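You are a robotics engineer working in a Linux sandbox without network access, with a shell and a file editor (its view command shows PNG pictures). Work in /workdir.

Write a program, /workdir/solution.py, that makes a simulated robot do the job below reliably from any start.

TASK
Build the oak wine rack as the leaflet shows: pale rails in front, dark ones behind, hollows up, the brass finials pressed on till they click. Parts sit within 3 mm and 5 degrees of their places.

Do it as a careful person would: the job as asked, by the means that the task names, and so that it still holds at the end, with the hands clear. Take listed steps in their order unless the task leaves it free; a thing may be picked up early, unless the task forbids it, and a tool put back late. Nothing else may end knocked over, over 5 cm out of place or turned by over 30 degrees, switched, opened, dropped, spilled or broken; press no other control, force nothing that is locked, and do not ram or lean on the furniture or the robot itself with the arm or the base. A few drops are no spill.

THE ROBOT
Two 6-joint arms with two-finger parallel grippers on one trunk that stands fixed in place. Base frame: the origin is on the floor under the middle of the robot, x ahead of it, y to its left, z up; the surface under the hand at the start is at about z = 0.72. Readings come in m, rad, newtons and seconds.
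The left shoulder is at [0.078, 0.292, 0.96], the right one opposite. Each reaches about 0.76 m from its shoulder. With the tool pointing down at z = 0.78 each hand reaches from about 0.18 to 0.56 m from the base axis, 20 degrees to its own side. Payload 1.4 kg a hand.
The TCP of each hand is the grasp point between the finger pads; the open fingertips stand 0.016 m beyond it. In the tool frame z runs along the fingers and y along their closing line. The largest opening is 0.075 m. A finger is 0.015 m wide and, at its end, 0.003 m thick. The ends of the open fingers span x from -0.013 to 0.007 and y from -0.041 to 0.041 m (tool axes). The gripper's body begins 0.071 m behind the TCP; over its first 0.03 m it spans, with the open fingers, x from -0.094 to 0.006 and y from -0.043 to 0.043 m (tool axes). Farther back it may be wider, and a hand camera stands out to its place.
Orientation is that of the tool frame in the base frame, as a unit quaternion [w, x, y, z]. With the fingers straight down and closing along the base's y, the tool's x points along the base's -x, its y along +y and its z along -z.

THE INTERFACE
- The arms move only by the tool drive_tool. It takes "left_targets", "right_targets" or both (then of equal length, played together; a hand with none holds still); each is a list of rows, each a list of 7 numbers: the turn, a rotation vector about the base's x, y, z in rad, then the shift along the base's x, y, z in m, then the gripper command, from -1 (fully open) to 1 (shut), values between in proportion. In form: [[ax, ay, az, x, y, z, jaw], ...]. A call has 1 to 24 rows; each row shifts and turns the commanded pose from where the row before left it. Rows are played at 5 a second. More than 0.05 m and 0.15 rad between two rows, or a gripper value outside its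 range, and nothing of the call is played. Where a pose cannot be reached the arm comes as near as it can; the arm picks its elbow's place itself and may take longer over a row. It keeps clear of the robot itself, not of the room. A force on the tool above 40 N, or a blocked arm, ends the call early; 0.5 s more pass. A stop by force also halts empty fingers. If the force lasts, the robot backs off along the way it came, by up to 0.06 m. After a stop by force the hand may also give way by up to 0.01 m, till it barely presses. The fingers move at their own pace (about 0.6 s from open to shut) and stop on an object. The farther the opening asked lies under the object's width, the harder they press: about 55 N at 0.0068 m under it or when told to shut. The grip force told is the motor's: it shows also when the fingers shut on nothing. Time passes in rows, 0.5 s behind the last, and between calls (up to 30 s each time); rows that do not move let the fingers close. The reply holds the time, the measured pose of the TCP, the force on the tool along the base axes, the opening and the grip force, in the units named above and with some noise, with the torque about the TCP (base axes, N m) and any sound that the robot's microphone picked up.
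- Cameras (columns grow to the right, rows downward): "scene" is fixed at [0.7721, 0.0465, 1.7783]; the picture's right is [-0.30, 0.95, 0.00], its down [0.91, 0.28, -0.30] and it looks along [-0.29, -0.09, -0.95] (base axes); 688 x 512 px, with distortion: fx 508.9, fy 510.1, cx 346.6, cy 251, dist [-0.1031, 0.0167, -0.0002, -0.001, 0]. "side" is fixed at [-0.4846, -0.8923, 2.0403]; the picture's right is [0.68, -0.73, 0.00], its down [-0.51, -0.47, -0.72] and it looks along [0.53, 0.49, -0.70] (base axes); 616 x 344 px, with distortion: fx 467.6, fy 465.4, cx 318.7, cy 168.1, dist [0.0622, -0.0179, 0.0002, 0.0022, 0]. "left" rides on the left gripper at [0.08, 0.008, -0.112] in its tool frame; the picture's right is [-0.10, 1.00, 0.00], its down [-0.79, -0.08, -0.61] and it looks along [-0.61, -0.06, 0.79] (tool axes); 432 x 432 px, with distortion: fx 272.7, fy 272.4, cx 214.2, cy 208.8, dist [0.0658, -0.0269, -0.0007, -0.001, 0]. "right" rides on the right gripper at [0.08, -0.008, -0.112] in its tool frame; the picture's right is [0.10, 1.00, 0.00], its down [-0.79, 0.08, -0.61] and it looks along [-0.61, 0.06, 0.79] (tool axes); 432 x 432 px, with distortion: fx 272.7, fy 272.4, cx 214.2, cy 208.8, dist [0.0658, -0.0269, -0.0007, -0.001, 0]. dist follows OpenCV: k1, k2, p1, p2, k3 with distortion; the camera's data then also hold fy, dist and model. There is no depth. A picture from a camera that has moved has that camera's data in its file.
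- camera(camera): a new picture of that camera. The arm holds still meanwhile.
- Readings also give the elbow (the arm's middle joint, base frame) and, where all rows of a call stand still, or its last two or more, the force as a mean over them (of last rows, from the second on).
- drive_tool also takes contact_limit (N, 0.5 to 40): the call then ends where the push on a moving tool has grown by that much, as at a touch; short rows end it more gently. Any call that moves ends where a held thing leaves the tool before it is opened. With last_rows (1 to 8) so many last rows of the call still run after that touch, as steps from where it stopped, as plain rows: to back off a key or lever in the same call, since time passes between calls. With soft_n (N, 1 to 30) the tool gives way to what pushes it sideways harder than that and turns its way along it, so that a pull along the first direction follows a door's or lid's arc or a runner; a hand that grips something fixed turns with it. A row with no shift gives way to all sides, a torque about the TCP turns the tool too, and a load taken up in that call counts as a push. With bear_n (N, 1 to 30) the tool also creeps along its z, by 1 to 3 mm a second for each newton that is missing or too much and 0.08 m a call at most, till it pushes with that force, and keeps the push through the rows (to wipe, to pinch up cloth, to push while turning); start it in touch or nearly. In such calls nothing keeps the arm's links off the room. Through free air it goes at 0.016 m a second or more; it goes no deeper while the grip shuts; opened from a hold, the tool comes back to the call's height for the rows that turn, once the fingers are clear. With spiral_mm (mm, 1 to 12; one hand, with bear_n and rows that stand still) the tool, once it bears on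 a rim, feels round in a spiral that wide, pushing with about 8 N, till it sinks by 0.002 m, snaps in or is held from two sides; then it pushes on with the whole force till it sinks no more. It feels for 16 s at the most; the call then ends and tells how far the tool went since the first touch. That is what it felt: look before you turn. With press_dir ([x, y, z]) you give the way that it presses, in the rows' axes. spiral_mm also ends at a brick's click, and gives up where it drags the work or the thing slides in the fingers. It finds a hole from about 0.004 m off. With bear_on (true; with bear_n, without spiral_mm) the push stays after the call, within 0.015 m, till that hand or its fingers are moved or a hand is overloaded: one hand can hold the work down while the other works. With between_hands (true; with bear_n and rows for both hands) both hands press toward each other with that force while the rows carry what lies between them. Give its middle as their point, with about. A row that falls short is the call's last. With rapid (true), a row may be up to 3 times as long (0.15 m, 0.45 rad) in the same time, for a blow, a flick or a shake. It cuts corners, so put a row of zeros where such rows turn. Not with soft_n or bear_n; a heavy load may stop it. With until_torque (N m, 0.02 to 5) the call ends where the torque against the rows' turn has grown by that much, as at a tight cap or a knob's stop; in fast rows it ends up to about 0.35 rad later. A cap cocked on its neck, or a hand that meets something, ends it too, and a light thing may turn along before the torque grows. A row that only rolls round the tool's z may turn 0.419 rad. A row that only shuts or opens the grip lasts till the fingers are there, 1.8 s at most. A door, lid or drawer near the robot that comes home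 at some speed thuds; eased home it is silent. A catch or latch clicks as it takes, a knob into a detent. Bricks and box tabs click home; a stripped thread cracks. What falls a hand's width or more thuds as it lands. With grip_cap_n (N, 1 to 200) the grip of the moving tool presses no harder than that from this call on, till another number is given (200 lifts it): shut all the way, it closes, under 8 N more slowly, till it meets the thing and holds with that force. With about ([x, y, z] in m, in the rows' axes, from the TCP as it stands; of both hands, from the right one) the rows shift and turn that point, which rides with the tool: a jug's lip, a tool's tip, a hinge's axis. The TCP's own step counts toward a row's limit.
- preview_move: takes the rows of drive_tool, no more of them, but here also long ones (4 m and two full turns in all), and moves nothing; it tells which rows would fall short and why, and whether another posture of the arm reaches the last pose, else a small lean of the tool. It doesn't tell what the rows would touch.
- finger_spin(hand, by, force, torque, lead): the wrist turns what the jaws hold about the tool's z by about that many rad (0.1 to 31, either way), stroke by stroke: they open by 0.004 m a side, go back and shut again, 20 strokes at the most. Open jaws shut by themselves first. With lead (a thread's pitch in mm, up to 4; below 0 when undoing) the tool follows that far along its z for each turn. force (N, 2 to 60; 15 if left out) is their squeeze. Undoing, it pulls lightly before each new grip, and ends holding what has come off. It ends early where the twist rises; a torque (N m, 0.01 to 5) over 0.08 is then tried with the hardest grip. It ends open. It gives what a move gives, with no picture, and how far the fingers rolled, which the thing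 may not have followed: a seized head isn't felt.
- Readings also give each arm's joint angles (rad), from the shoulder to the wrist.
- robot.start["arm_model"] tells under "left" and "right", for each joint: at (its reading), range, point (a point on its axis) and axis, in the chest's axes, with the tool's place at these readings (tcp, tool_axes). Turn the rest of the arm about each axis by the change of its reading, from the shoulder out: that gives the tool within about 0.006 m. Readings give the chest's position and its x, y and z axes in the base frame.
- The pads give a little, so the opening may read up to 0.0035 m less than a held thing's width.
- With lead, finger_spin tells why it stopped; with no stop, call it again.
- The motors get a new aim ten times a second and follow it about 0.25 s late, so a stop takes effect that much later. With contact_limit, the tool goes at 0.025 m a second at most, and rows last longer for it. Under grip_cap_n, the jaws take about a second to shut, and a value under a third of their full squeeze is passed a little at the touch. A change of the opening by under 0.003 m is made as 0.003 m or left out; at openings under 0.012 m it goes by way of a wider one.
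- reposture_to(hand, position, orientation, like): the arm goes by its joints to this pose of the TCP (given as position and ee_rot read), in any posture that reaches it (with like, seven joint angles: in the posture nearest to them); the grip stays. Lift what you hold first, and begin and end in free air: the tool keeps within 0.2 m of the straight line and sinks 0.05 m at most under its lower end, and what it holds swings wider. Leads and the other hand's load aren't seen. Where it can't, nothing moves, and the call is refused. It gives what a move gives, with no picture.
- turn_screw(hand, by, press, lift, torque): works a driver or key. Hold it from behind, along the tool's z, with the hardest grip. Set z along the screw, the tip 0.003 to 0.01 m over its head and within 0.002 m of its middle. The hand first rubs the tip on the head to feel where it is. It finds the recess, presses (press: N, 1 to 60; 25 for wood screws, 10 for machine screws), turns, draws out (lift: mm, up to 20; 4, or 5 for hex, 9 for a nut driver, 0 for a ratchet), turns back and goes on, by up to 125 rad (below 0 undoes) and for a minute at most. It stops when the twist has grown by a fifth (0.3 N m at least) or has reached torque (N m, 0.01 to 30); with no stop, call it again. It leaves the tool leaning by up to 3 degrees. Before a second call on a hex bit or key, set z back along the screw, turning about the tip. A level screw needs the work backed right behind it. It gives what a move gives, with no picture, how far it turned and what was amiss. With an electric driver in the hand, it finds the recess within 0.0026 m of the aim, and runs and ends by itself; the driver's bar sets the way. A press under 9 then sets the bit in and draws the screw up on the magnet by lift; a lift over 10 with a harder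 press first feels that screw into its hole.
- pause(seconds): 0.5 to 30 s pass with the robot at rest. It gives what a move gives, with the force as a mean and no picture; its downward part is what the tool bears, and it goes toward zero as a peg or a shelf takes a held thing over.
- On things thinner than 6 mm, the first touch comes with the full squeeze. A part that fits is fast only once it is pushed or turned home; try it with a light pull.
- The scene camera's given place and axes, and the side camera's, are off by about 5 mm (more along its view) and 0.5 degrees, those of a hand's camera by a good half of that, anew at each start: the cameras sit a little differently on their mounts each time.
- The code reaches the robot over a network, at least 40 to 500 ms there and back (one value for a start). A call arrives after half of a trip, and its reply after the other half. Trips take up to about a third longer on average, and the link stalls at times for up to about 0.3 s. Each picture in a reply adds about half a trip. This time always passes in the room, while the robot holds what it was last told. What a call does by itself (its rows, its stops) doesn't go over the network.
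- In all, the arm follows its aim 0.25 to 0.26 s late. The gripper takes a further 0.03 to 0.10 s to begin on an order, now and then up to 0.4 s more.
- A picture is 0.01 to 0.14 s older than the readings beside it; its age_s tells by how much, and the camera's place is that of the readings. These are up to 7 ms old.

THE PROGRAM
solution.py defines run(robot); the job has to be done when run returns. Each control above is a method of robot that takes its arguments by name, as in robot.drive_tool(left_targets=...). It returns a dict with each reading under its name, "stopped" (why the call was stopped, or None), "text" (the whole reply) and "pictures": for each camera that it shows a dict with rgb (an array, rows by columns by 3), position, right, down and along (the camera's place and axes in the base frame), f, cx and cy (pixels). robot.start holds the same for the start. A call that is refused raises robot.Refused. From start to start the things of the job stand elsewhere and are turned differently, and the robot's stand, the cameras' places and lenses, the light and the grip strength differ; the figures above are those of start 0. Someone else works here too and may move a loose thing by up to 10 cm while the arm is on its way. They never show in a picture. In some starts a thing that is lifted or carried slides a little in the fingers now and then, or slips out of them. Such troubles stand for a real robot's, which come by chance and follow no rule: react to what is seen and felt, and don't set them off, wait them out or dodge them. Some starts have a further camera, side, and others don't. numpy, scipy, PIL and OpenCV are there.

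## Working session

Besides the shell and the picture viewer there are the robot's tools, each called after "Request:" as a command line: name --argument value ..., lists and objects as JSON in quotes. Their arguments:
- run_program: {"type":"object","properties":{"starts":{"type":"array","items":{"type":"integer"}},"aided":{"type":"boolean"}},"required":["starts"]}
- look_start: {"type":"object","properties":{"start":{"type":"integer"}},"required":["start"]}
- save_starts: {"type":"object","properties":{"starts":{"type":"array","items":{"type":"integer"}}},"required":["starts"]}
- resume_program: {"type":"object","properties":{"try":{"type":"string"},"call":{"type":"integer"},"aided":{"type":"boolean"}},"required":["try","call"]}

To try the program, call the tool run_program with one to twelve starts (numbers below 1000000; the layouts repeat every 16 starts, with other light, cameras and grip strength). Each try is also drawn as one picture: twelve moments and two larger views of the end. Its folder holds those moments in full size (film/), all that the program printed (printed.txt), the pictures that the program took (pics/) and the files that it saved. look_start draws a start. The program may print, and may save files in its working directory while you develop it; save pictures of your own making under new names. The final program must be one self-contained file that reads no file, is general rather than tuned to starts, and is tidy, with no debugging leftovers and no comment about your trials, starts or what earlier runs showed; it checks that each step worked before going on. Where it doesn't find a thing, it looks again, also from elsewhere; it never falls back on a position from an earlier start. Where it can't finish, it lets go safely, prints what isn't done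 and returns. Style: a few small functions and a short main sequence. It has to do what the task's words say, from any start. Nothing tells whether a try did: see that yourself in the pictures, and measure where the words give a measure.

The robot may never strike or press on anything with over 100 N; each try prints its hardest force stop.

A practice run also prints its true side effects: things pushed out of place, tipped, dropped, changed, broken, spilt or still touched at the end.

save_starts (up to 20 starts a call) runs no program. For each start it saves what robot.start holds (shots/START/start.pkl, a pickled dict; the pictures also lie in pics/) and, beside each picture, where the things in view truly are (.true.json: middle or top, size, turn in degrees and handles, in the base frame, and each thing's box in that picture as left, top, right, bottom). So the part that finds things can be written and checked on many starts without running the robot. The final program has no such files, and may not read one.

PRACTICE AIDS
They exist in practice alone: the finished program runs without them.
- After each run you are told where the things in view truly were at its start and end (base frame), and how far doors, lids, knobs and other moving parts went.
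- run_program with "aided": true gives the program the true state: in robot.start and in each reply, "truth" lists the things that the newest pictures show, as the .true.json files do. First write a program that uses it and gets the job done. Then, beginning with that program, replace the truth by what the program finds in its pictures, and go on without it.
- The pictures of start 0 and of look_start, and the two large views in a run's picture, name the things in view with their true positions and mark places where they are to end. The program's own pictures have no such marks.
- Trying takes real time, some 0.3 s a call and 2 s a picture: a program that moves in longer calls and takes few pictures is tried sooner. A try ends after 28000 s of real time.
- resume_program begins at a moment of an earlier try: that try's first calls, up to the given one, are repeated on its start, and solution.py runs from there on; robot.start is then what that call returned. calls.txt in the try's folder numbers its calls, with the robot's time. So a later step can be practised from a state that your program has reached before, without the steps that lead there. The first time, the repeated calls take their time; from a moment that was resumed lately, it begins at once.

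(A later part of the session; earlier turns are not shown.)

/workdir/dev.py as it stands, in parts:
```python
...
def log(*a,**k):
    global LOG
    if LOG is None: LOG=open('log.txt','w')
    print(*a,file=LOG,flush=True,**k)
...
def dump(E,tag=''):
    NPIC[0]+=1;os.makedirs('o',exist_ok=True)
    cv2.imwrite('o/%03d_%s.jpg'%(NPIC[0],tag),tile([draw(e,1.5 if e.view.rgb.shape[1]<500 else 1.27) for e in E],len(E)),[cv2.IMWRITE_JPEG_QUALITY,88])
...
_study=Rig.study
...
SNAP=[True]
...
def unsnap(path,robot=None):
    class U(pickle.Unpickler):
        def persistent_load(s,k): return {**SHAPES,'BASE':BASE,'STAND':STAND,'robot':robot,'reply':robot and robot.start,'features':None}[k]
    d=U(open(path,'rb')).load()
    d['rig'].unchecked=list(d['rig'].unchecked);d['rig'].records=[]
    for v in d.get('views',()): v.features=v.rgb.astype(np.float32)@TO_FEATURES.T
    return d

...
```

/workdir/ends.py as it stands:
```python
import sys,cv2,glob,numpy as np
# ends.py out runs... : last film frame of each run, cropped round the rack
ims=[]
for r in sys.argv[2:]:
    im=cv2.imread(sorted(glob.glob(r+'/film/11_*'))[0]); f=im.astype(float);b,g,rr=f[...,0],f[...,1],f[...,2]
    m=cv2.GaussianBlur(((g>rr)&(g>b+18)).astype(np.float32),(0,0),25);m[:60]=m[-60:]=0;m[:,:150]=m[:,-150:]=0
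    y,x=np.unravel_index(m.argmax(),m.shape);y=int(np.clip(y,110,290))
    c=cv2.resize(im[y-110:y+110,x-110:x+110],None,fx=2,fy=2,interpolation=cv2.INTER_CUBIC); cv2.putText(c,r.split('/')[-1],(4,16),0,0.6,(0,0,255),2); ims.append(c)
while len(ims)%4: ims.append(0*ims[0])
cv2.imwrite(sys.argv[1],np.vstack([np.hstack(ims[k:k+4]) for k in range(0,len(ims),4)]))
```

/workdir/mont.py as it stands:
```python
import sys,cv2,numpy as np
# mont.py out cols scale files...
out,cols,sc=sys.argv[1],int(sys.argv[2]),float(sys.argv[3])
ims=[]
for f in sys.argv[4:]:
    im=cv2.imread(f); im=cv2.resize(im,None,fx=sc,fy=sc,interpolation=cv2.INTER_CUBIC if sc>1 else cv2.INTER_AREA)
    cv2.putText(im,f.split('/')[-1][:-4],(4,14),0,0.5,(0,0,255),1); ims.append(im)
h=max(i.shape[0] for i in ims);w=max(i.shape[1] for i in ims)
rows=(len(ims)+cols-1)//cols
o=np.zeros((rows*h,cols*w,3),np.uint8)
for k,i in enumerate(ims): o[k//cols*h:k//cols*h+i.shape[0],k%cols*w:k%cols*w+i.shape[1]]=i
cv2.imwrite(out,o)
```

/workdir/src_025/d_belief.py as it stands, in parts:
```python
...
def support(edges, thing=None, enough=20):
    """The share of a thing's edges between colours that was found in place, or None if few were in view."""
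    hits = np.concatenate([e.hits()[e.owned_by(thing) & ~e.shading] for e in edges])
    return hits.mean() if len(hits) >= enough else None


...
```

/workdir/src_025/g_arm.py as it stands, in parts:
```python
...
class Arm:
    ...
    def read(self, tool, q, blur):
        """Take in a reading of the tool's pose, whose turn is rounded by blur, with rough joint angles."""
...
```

View /tmp/e.png

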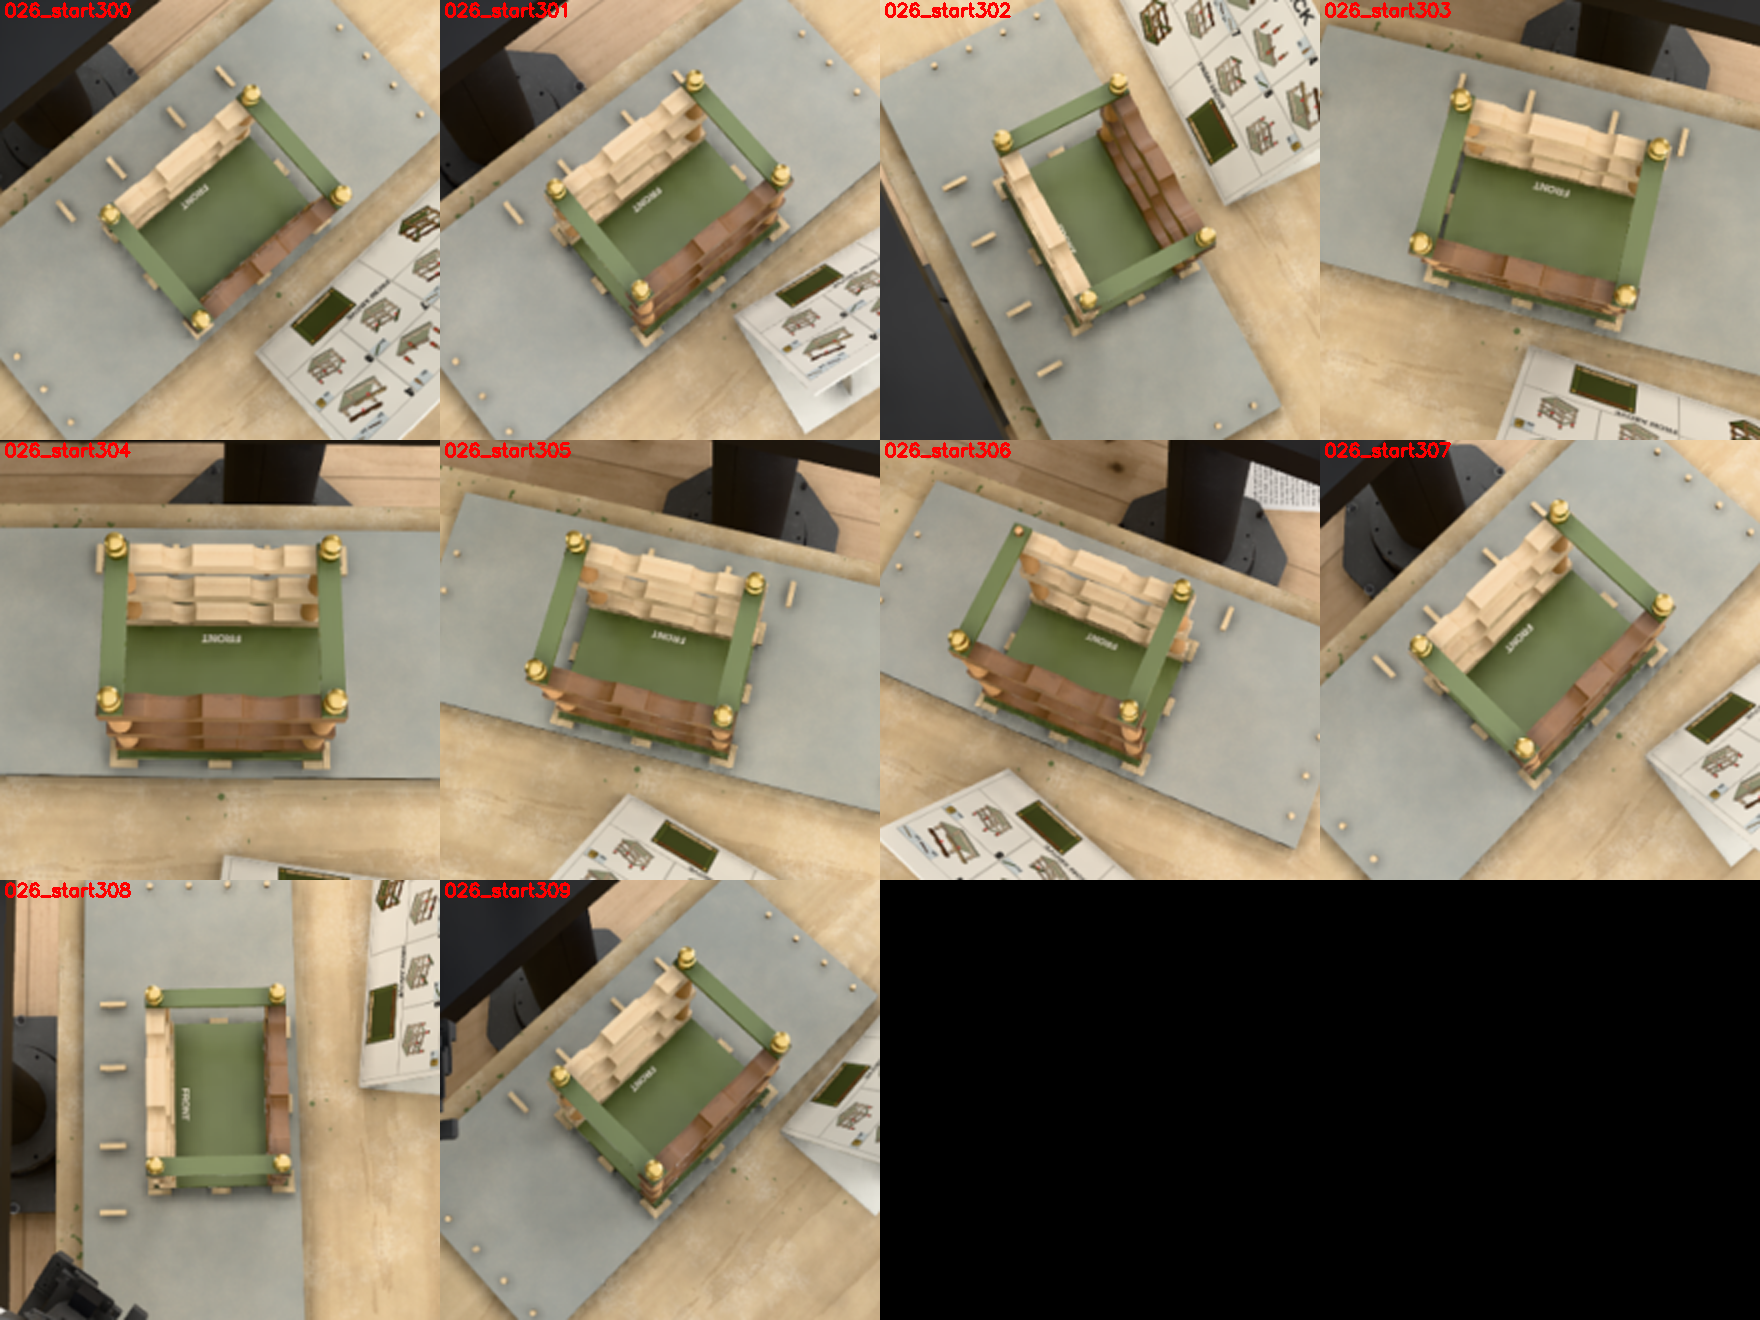

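```bash
cd /workdir && for s in 306 303; do echo; echo $s; ls runs/026_start$s/pics/*.png | sed 's/.*pics.//; s/.png//' | sort -n | tail -130 | tr '\n' ' '; done; echo; cat t43.py
```

```text
306
758_right 761_left 767_left 772_left 773_scene 777_right 779_right 787_right 792_right 793_left 795_right 796_left 798_right 799_left 802_right 803_left 806_right 807_left 811_right 817_right 818_scene 822_left 824_left 830_left 834_left 835_right 837_left 838_right 841_left 842_right 845_left 846_right 849_left 850_right 853_left 859_left 864_left 865_scene 869_left 871_left 876_left 881_left 882_right 884_left 885_right 893_left 894_right 901_left 902_right 909_left 910_right 914_left 915_right 919_left 920_right 926_left 927_right 929_left 930_right 934_left 935_right 941_left 942_right 948_left 949_right 954_left 955_right 967_scene 972_left 973_right 975_left 976_right 981_left 982_right 988_left 989_right 994_left 995_right 1001_left 1002_right 1007_left 1008_right 1013_left 1014_right 1021_left 1022_right 1028_left 1029_right 1033_left 1034_right 1036_left 1037_right 1048_scene 1052_left 1053_right 1055_left 1056_right 1058_left 1059_right 1065_left 1066_right 1071_left 1072_right 1078_left 1079_right 1082_left 1083_right 1088_left 1089_right 1095_left 1096_right 1100_left 1101_right 1107_left 1108_right 1117_left 1118_right 1129_scene 1132_left 1136_scene 1138_left 1140_left 1142_left 1147_left 1152_scene 1155_scene 1158_scene 1161_scene 1164_scene 1167_scene 
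303
719_left 720_right 723_left 724_right 728_left 737_left 738_scene 741_right 743_right 750_right 761_right 762_left 768_scene 770_right 771_scene 773_right 775_right 782_right 787_right 789_right 795_right 799_right 809_right 814_right 822_scene 827_right 828_left 830_right 831_left 836_right 837_left 844_right 845_left 852_right 853_left 859_right 860_left 863_right 864_left 870_right 871_left 877_right 878_left 884_right 885_left 891_right 892_left 899_right 900_left 908_right 909_left 911_right 912_left 925_scene 931_right 932_left 934_right 935_left 946_right 947_left 949_right 950_left 959_scene 963_right 967_scene 969_right 971_right 973_right 980_right 987_scene 989_right 990_scene 993_right 995_right 1002_right 1006_right 1007_left 1009_right 1010_left 1013_right 1014_left 1017_right 1018_left 1022_right 1023_left 1026_right 1027_left 1030_right 1036_right 1044_right 1045_scene 1047_right 1049_right 1054_right 1060_right 1061_left 1063_right 1064_left 1075_right 1076_left 1082_right 1083_left 1093_right 1094_left 1109_right 1110_left 1113_right 1114_left 1118_left 1123_left 1124_scene 1127_left 1129_left 1136_left 1139_left 1143_scene 1145_left 1148_left 1150_left 1157_left 1163_left 1164_right 1166_left 1167_right 1170_left 1171_right 1174_left 1175_right 1179_right 1185_right 
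"""replay recorded stock-taking looks: run:from-to"""
import dev
from dev import *
V='-v' in sys.argv
dev.log=lambda *a,**k: V and print(*a,**k)
dev.dump=lambda *a:None
SNAP[0]=False
def replay(r,ns,start):
    dev.START[0]=start;rig=None;t0=time.process_time()
    for n in ns:
        s=unsnap(f'runs/{r}/s/{n:03d}.pkl');v=s['views'][0];old=s['rig']
        if s['watched']: break
        name=next((a.side for a in old.arms if a.camera is v.camera),'scene')
        if rig is None:
            rig=old;rig.robot=type('R',(),dict(truth=s['truth'],n=0))();rig.unchecked=[p for p in rig.unchecked if p in rig.parts]
            N=np.array([T[:3,3] for k,T in nominal(np.zeros(3))])
            for p in rig.loose():
                if np.linalg.norm(N-apply(inv(rig.base.pose),p.pose[:3,3]),axis=1).min()>0.004: _l=dev.QUIET[0];rig.lose(p)
        else:
            for a,b in zip(rig.arms,old.arms):
                a.read(a.foot@link_poses(b.q)[6,0],b.q,0.0002);a.opening=b.opening
            v.camera=next((a.camera for a in rig.arms if a.side==name),rig.overhead);v.pose=v.camera.pose
        rig.view=lambda name:v
        lib.take_stock(rig,name)
        if not rig.lost and not rig.unchecked: break
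    O=origin(start);out=[]
    for p in rig.loose():
        if p.kind!='finial' and s['truth']:
            c=apply(inv(rig.base.pose)@p.pose,p.shape.bounds.mean(0))+O;x=min(s['truth'],key=lambda x:np.linalg.norm(x['centre']-c));d=(c-x['centre'])*1e3
            tilt=np.arccos(np.clip(p.pose[2,2],-1,1))/DEG
            if np.linalg.norm(d)>2.5 or x.get('tilt'): out.append('%s err %s tilt %.0f true %s'%(p.kind,d.round(1),tilt,x.get('tilt')))
        elif p.kind=='finial' and (p.pose[2,2]<0.99 or abs(apply(inv(rig.base.pose),p.pose[:3,3])[0]+0.183)>0.003): out.append('finial '+rel(rig,p.pose))
    print(r,ns[0],'->',n,'%.0fs'%(time.process_time()-t0),'lost',[p.kind for p in rig.lost],'unchecked',[p.kind for p in rig.unchecked],*out,sep=' | ',flush=True)
    return rig
if __name__=='__main__':
  for a in sys.argv[1:]:
    if ':' in a:
        r,ns=a.split(':');lo,hi=map(int,ns.split('-'));replay(r,list(range(lo,hi+1)),int(r.split('start')[1]))
```

```bash
cd /workdir && p=runs/026_start306/pics; python3 mont.py /tmp/m.png 4 0.9 $p/865_scene.png $p/869_left.png $p/871_left.png $p/876_left.png $p/1136_scene.png $p/1138_left.png $p/1140_left.png $p/1142_left.png; p=runs/026_start303/pics; python3 mont.py /tmp/m2.png 5 0.8 $p/{761_right,762_left,770_right,773_right,775_right,782_right,787_right,789_right,795_right,799_right,809_right,814_right,827_right,828_left,836_right,837_left,852_right,853_left,908_right,909_left}.png
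```

```text
(no output)
```

View /tmp/m.png

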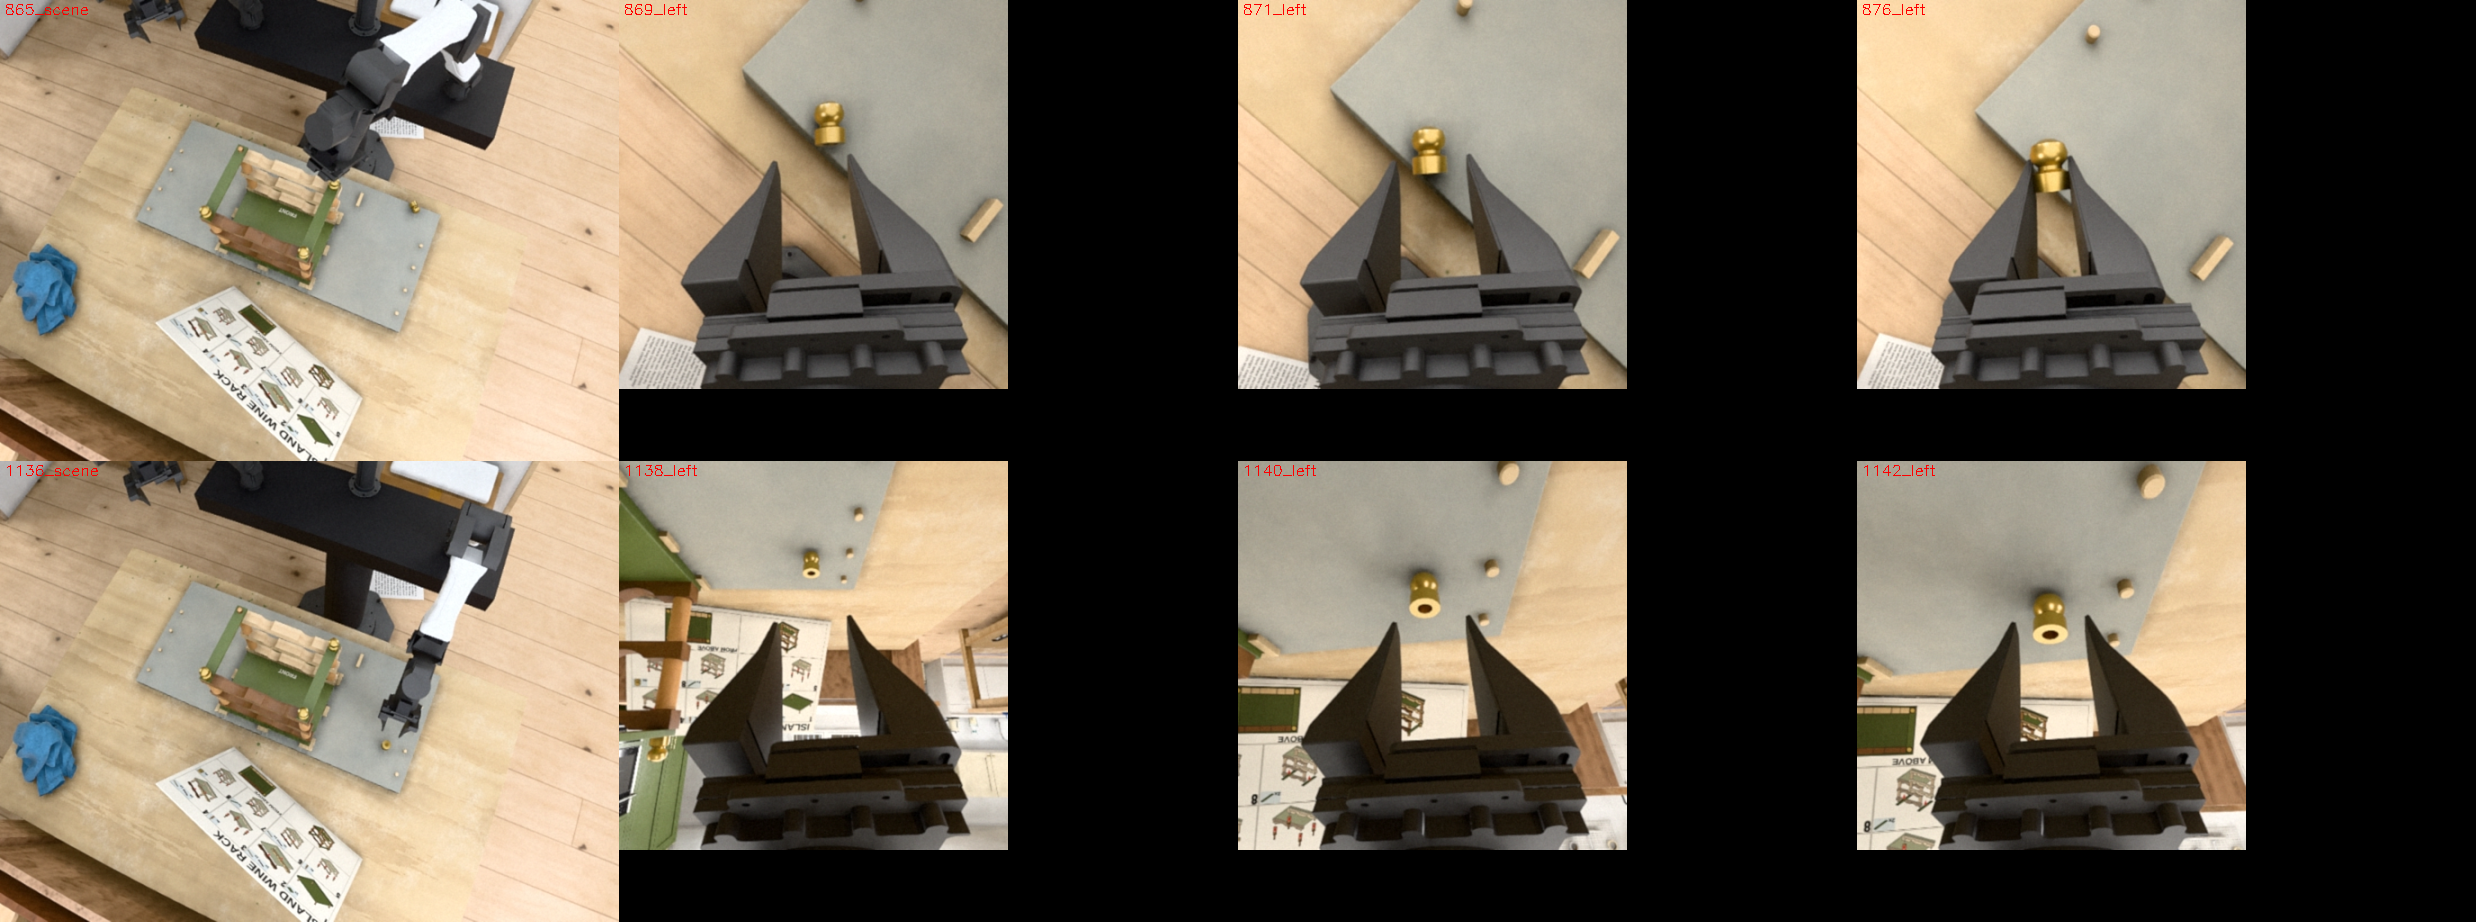

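View /tmp/m2.png

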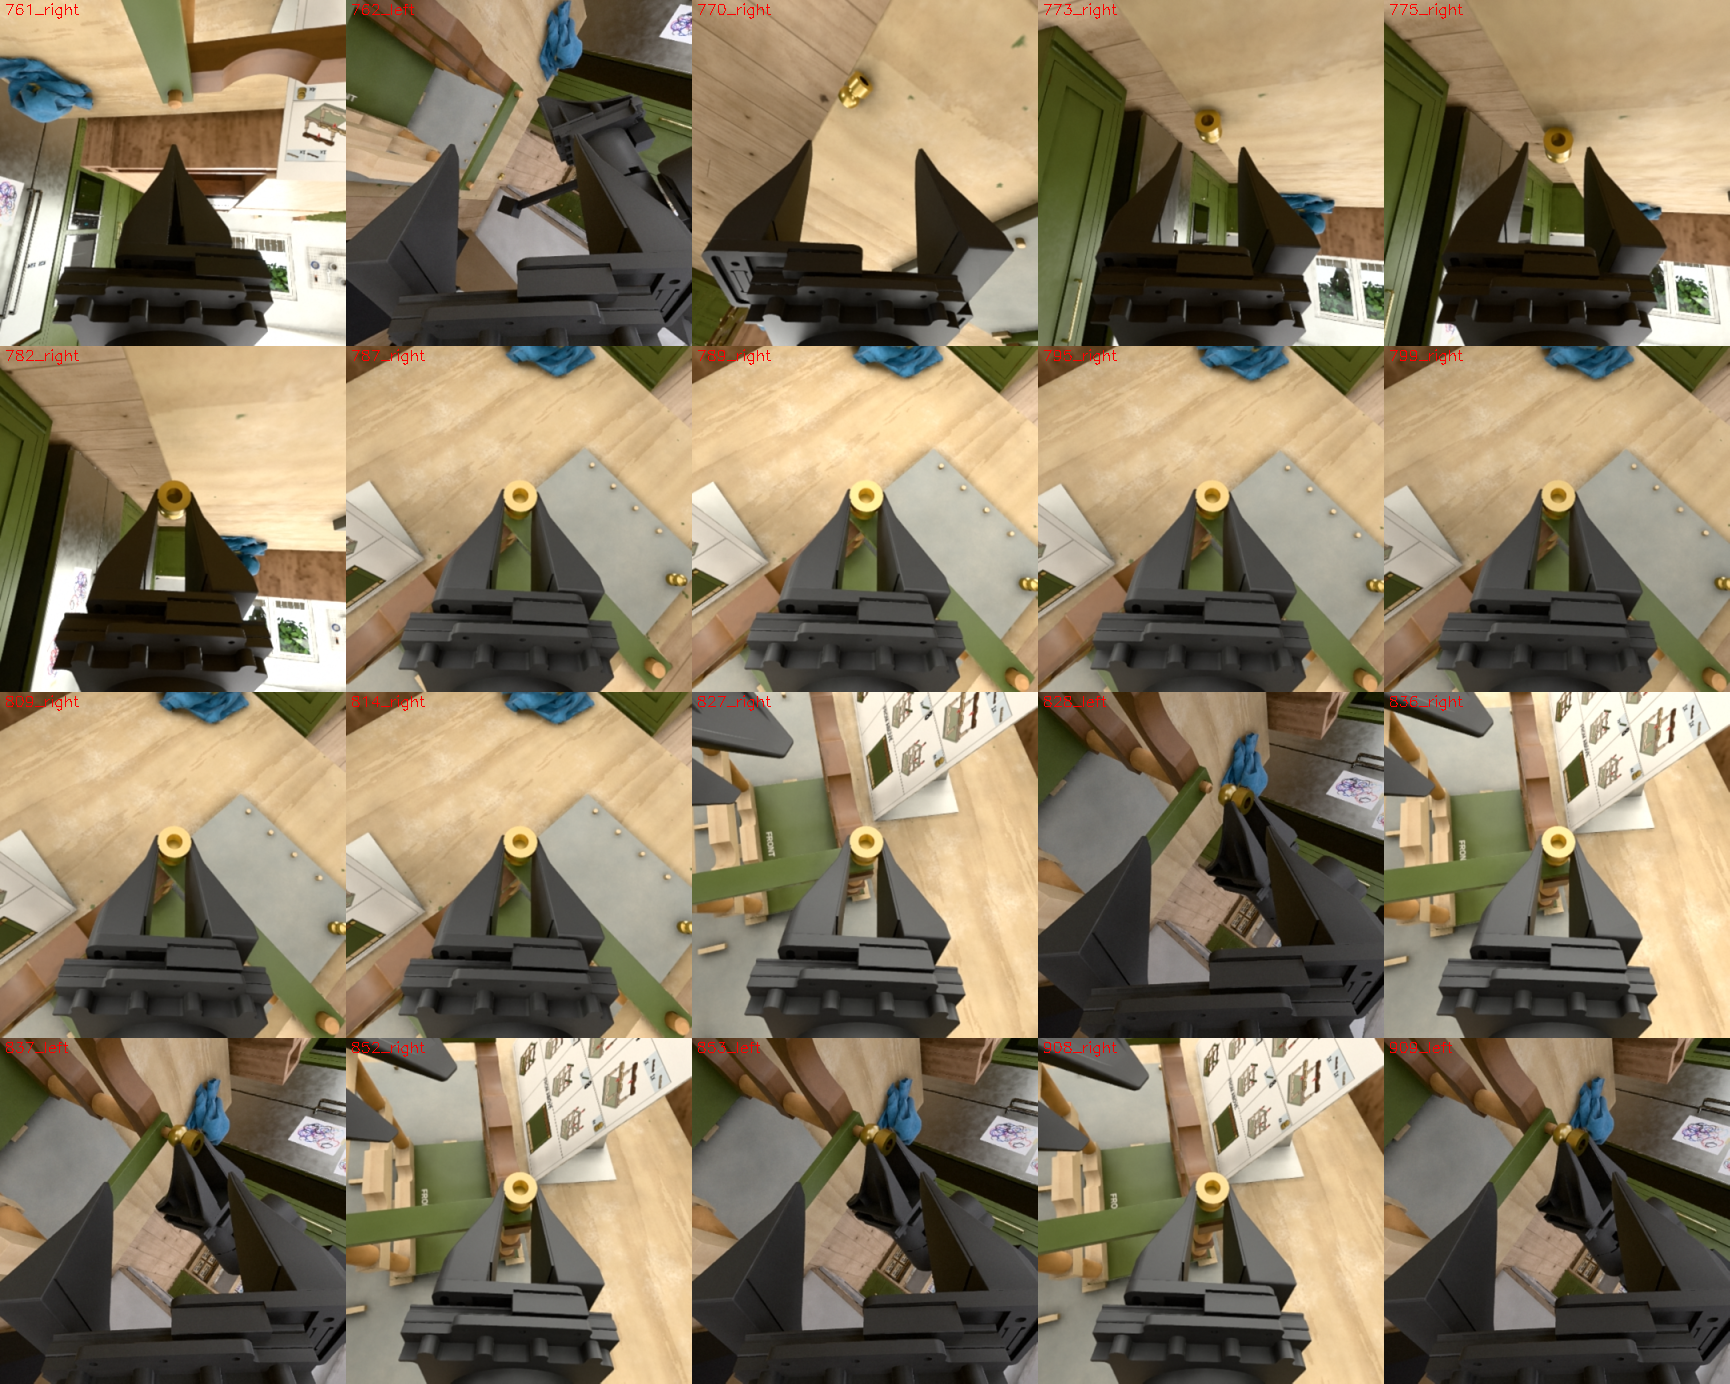

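```bash
cd /workdir && p=runs/026_start303/pics; python3 mont.py /tmp/m2.png 5 0.8 $p/{719_right,720_right,723_left,724_right,728_left,737_left,738_scene,741_right,743_right,750_right}.png 2>&1 | tail -1;  ls $p | grep png | sed 's/.png//' | sort -n | awk -F_ '$1>690 && $1<770' | tr '\n' ' '; sed -n '690,745p' runs/026_start303/calls.txt | tr '\n' ';'
```

```text
692_right 693_left 694_scene 698_left 700_left 708_left 712_left 713_right 715_left 716_right 719_left 720_right 723_left 724_right 728_left 737_left 738_scene 741_right 743_right 750_right 761_right 762_left 768_scene 690 1287.6 s drive_tool;691 1288.9 s drive_tool;692 1290.2 s drive_tool;693 1291.6 s drive_tool;694 1294.5 s drive_tool;695 1296.2 s drive_tool;696 1296.4 s camera;697 1297.8 s camera;698 1309.0 s drive_tool;699 1312.1 s drive_tool;700 1312.3 s camera;701 1314.3 s drive_tool;702 1314.5 s camera;703 1316.4 s drive_tool;704 1317.7 s drive_tool;705 1319.0 s drive_tool;706 1320.0 s drive_tool;707 1321.7 s drive_tool;708 1323.8 s drive_tool;709 1324.0 s camera;710 1331.8 s drive_tool;711 1336.5 s drive_tool;712 1337.3 s reposture_to;713 1338.2 s reposture_to;714 1344.7 s drive_tool;715 1346.4 s drive_tool;716 1347.3 s reposture_to;717 1354.7 s drive_tool;718 1358.4 s drive_tool;719 1363.9 s drive_tool;720 1364.1 s camera;721 1364.3 s camera;722 1368.1 s reposture_to;723 1369.0 s reposture_to;724 1375.1 s drive_tool;725 1380.5 s drive_tool;726 1380.7 s camera;727 1386.2 s drive_tool;728 1386.4 s camera;729 1388.5 s camera;730 1394.3 s drive_tool;731 1394.5 s camera;732 1397.2 s drive_tool;733 1397.4 s camera;734 1399.1 s drive_tool;735 1400.3 s drive_tool;736 1401.6 s drive_tool;737 1402.7 s drive_tool;738 1404.2 s drive_tool;739 1406.3 s drive_tool;740 1406.4 s camera;741 1415.7 s drive_tool;742 1421.2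 s drive_tool;743 1426.6 s drive_tool;744 1427.5 s drive_tool;745 1428.2 s camera;
```

```bash
cd /workdir && p=runs/026_start303/pics; python3 mont.py /tmp/m2.png 4 0.8 $p/{723_left,724_right,728_left,737_left,738_scene,741_right,743_right,750_right,761_right,762_left,768_scene}.png 2>&1 | tail -1; cat $p/750_right.json | head -c 600
```

```text
{"position": [0.2232, -0.404, 0.8402], "right": [-0.8914, 0.4486, -0.0639], "down": [0.0749, 0.285, 0.9556], "along": [0.4469, 0.8471, -0.2876], "f": 272.7, "cx": 214.2, "cy": 208.8, "fy": 272.4, "dist": [0.0658, -0.0269, -0.0007, -0.001, 0], "model": "radial", "age_s": 0.104}
```

View /tmp/m2.png

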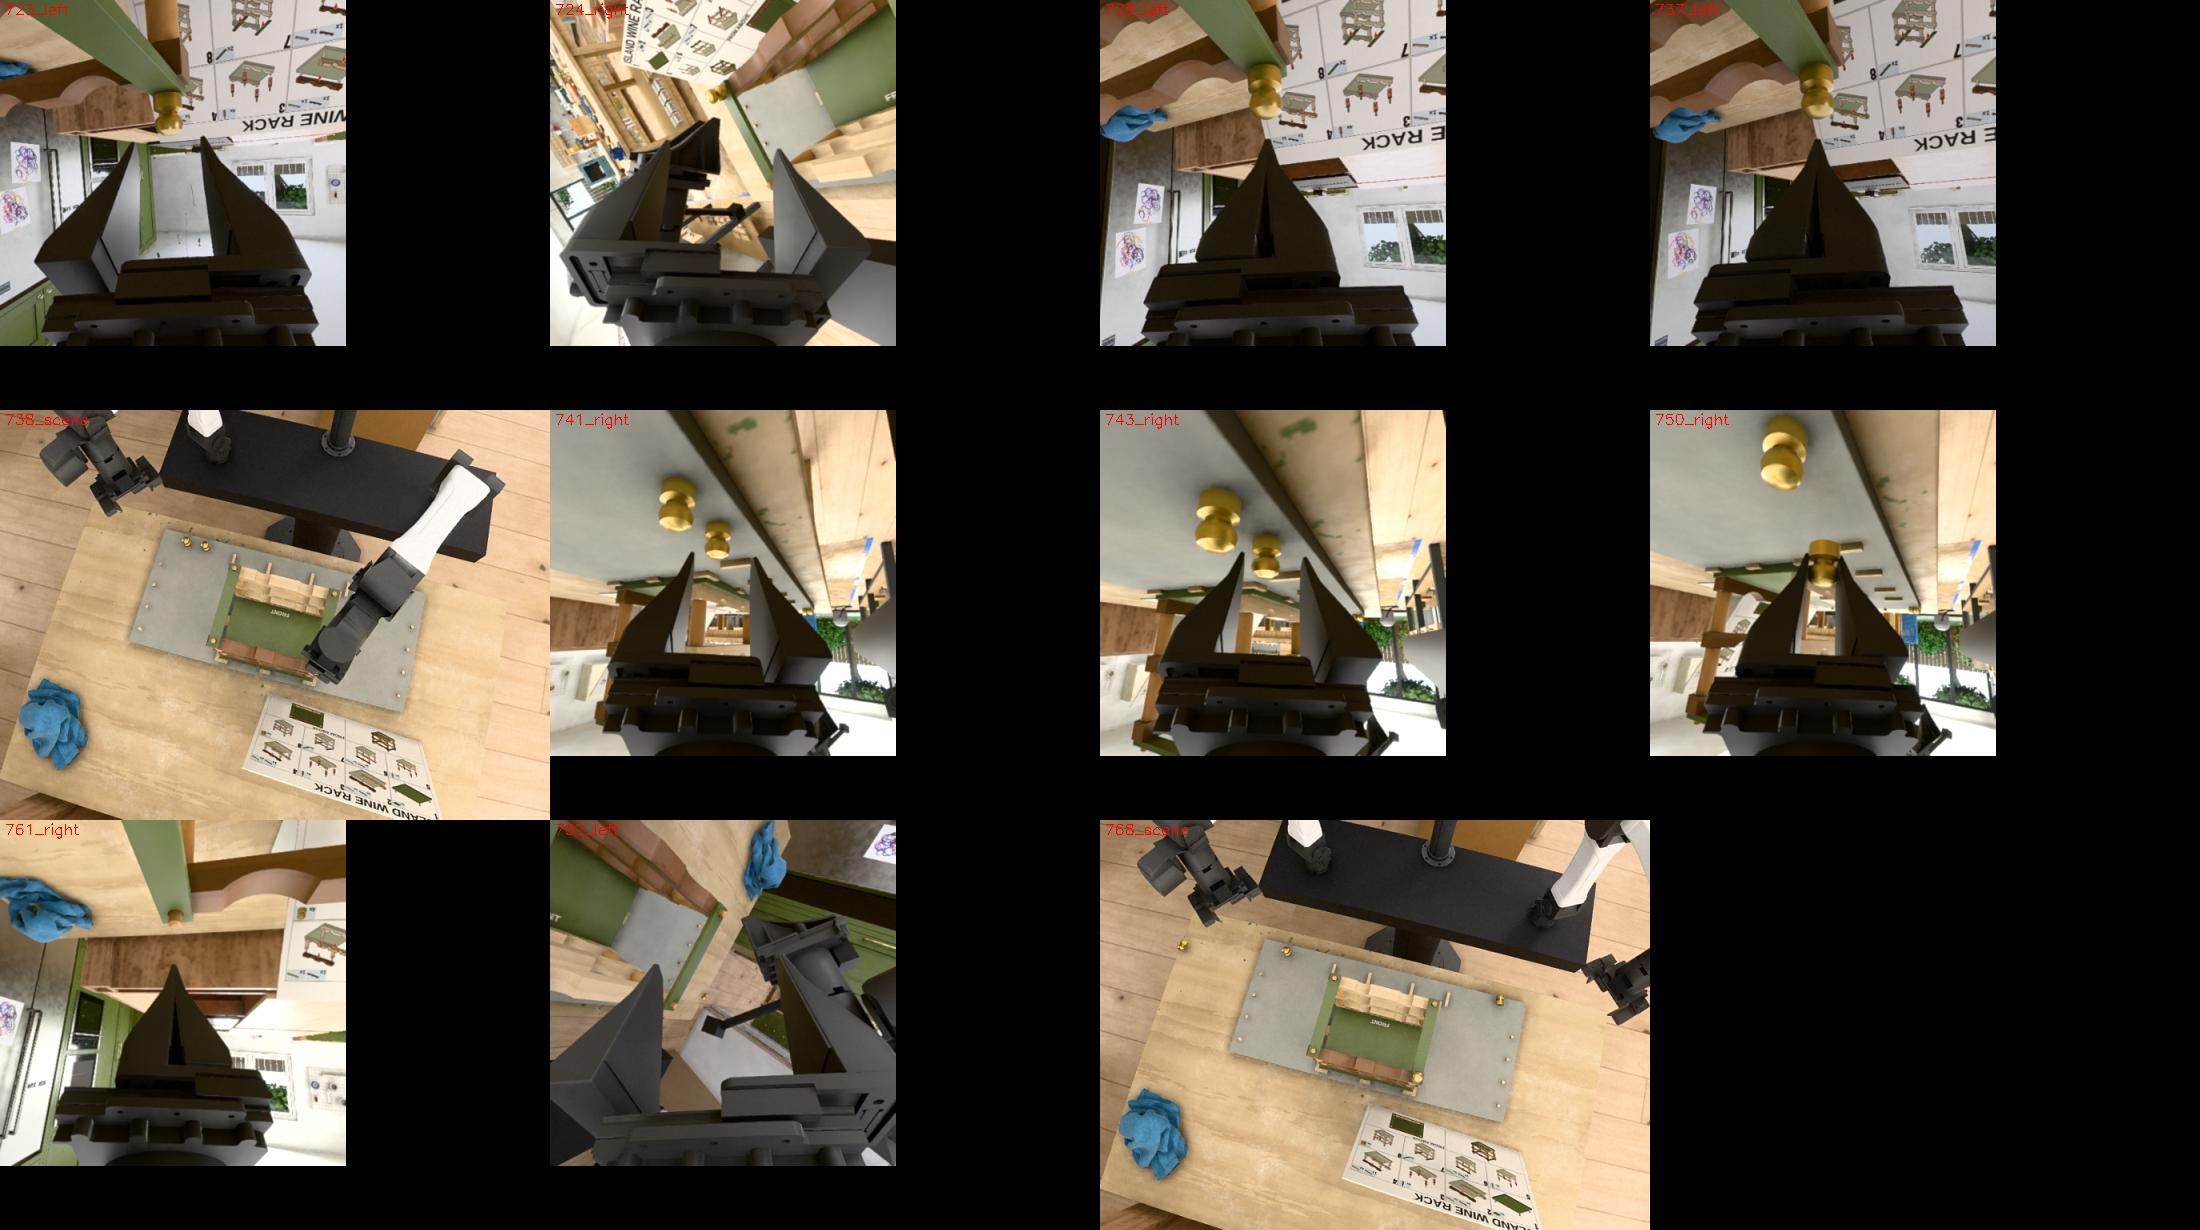

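```bash
cd /workdir
cat > t50.py <<'EOF'
"""collect finial looks from dev runs: frozen views + believed pose -> fin.pkl"""
import dev,glob
from dev import *
dev.log=lambda *a,**k:None
dev.dump=lambda *a:None
SNAP[0]=False
out=[]
for r in sys.argv[2:]:
    L=open(r+'/log.txt').read().split('\n');ctx='';k=0
    for l in L:
        if l.startswith('- '): ctx=l;k=0
        m=re.match(r' look#(\d+).*\| finial',l)
        if not m: continue
        k+=1
        if ctx.startswith('- press') or (ctx.startswith('- place') and k>2): continue
        s=unsnap(f'{r}/s/{int(m[1]):03d}.pkl');rig=s['rig'];part=s['watched'][0]
        E=dev._study(rig,s['views'],s['watched'])
        vs=[dict(rgb=v.rgb,pose=v.pose,focal=v.focal,centre=v.centre,dist=v.dist,free=np.packbits(v.free),name=next((a.side for a in rig.arms if a.camera is v.camera),'scene')) for v in s['views']]
        out.append(dict(run=r,n=int(m[1]),ctx=ctx[:60],k=k,T=part.pose,held=bool(part.carrier),views=vs,support=support(E,part),known=[(p.kind,p.pose) for p in [rig.base]+rig.parts if p is not part]))
    print(r,len(out),flush=True)
pickle.dump(out,open(sys.argv[1],'wb'))
EOF
(python3 t50.py fin1.pkl runs/025_* > /tmp/a.txt 2>&1 &  python3 t50.py fin2.pkl runs/023_* > /tmp/b.txt 2>&1; wait); tail -3 /tmp/a.txt /tmp/b.txt
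```

```text
tail: option used in invalid context -- 3
```

```bash
cd /workdir && cat /tmp/a.txt /tmp/b.txt; cat lib.py | head -60
```

```text
runs/025_start11 30
runs/025_start20 56
runs/025_start27 86
runs/025_start34 86
runs/025_start4 115
runs/025_start47 148
runs/025_start55 179
runs/025_start62 179
runs/023_start14 0
runs/023_start18 0
runs/023_start31 0
runs/023_start33 0
runs/023_start39 0
runs/023_start5 0
runs/023_start52 0
runs/023_start61 22
import glob,pickle,time,sys
for _f in sorted(glob.glob('/workdir/src/*.py')): exec(compile(open(_f).read(),_f,'exec'))
np.set_printoptions(precision=2,suppress=True,linewidth=200)
def draw(E,sc=2):
    v=E.view;im=v.rgb[...,::-1].copy();m=(v.free==0);b=m^(cv2.erode(m.astype(np.uint8),np.ones((3,3)))>0);im[b]=(0,255,0)
    im=cv2.resize(im,None,fx=sc,fy=sc,interpolation=cv2.INTER_CUBIC);px=v.project(E.points());r=E.misfit()
    for p,w,e in zip(px,E.weight,r): cv2.circle(im,tuple((((p+0.5)*sc-0.5)*16).astype(int).tolist()),12,(255,0,255) if w==0 else (255,255,0) if abs(e)<1.2 else (0,0,255),-1,cv2.LINE_AA,4)
    return im
def tile(ims,cols):
    h=max(i.shape[0] for i in ims);w=max(i.shape[1] for i in ims);o=np.zeros(((len(ims)+cols-1)//cols*h,cols*w,3),np.uint8)
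    for k,i in enumerate(ims): o[k//cols*h:k//cols*h+i.shape[0],k%cols*w:k%cols*w+i.shape[1]]=i
    return o
def nominal(O):
    L=[]
    for s,k in[(1,'pale rail'),(-1,'dark rail')]:
        L+=[(k,pose(O+np.array([-20,s*y,12])*MM)) for y in(180,236,292)]
        L+=[('post',pose(O+np.array([x,s*352,34])*MM)) for x in(80,18,-44,-106)]
        L+=[('tie',pose(O+np.array([-163,s*110,13])*MM,turn(Z*np.pi/2)))]
        L+=[('finial',pose(O+np.array([-183,s*y,15])*MM)) for y in(245,300)]
    return L
def origin(s):
    import json
    t=json.load(open(f'/workdir/shots/{s%16}/pics/000_scene.true.json'))['things']
    p=[x['centre'] for x in t if x['name']=='pale neck rail']
    return np.array([p[0][0]+0.02,min(q[1] for q in p)-0.18,0.738])
```

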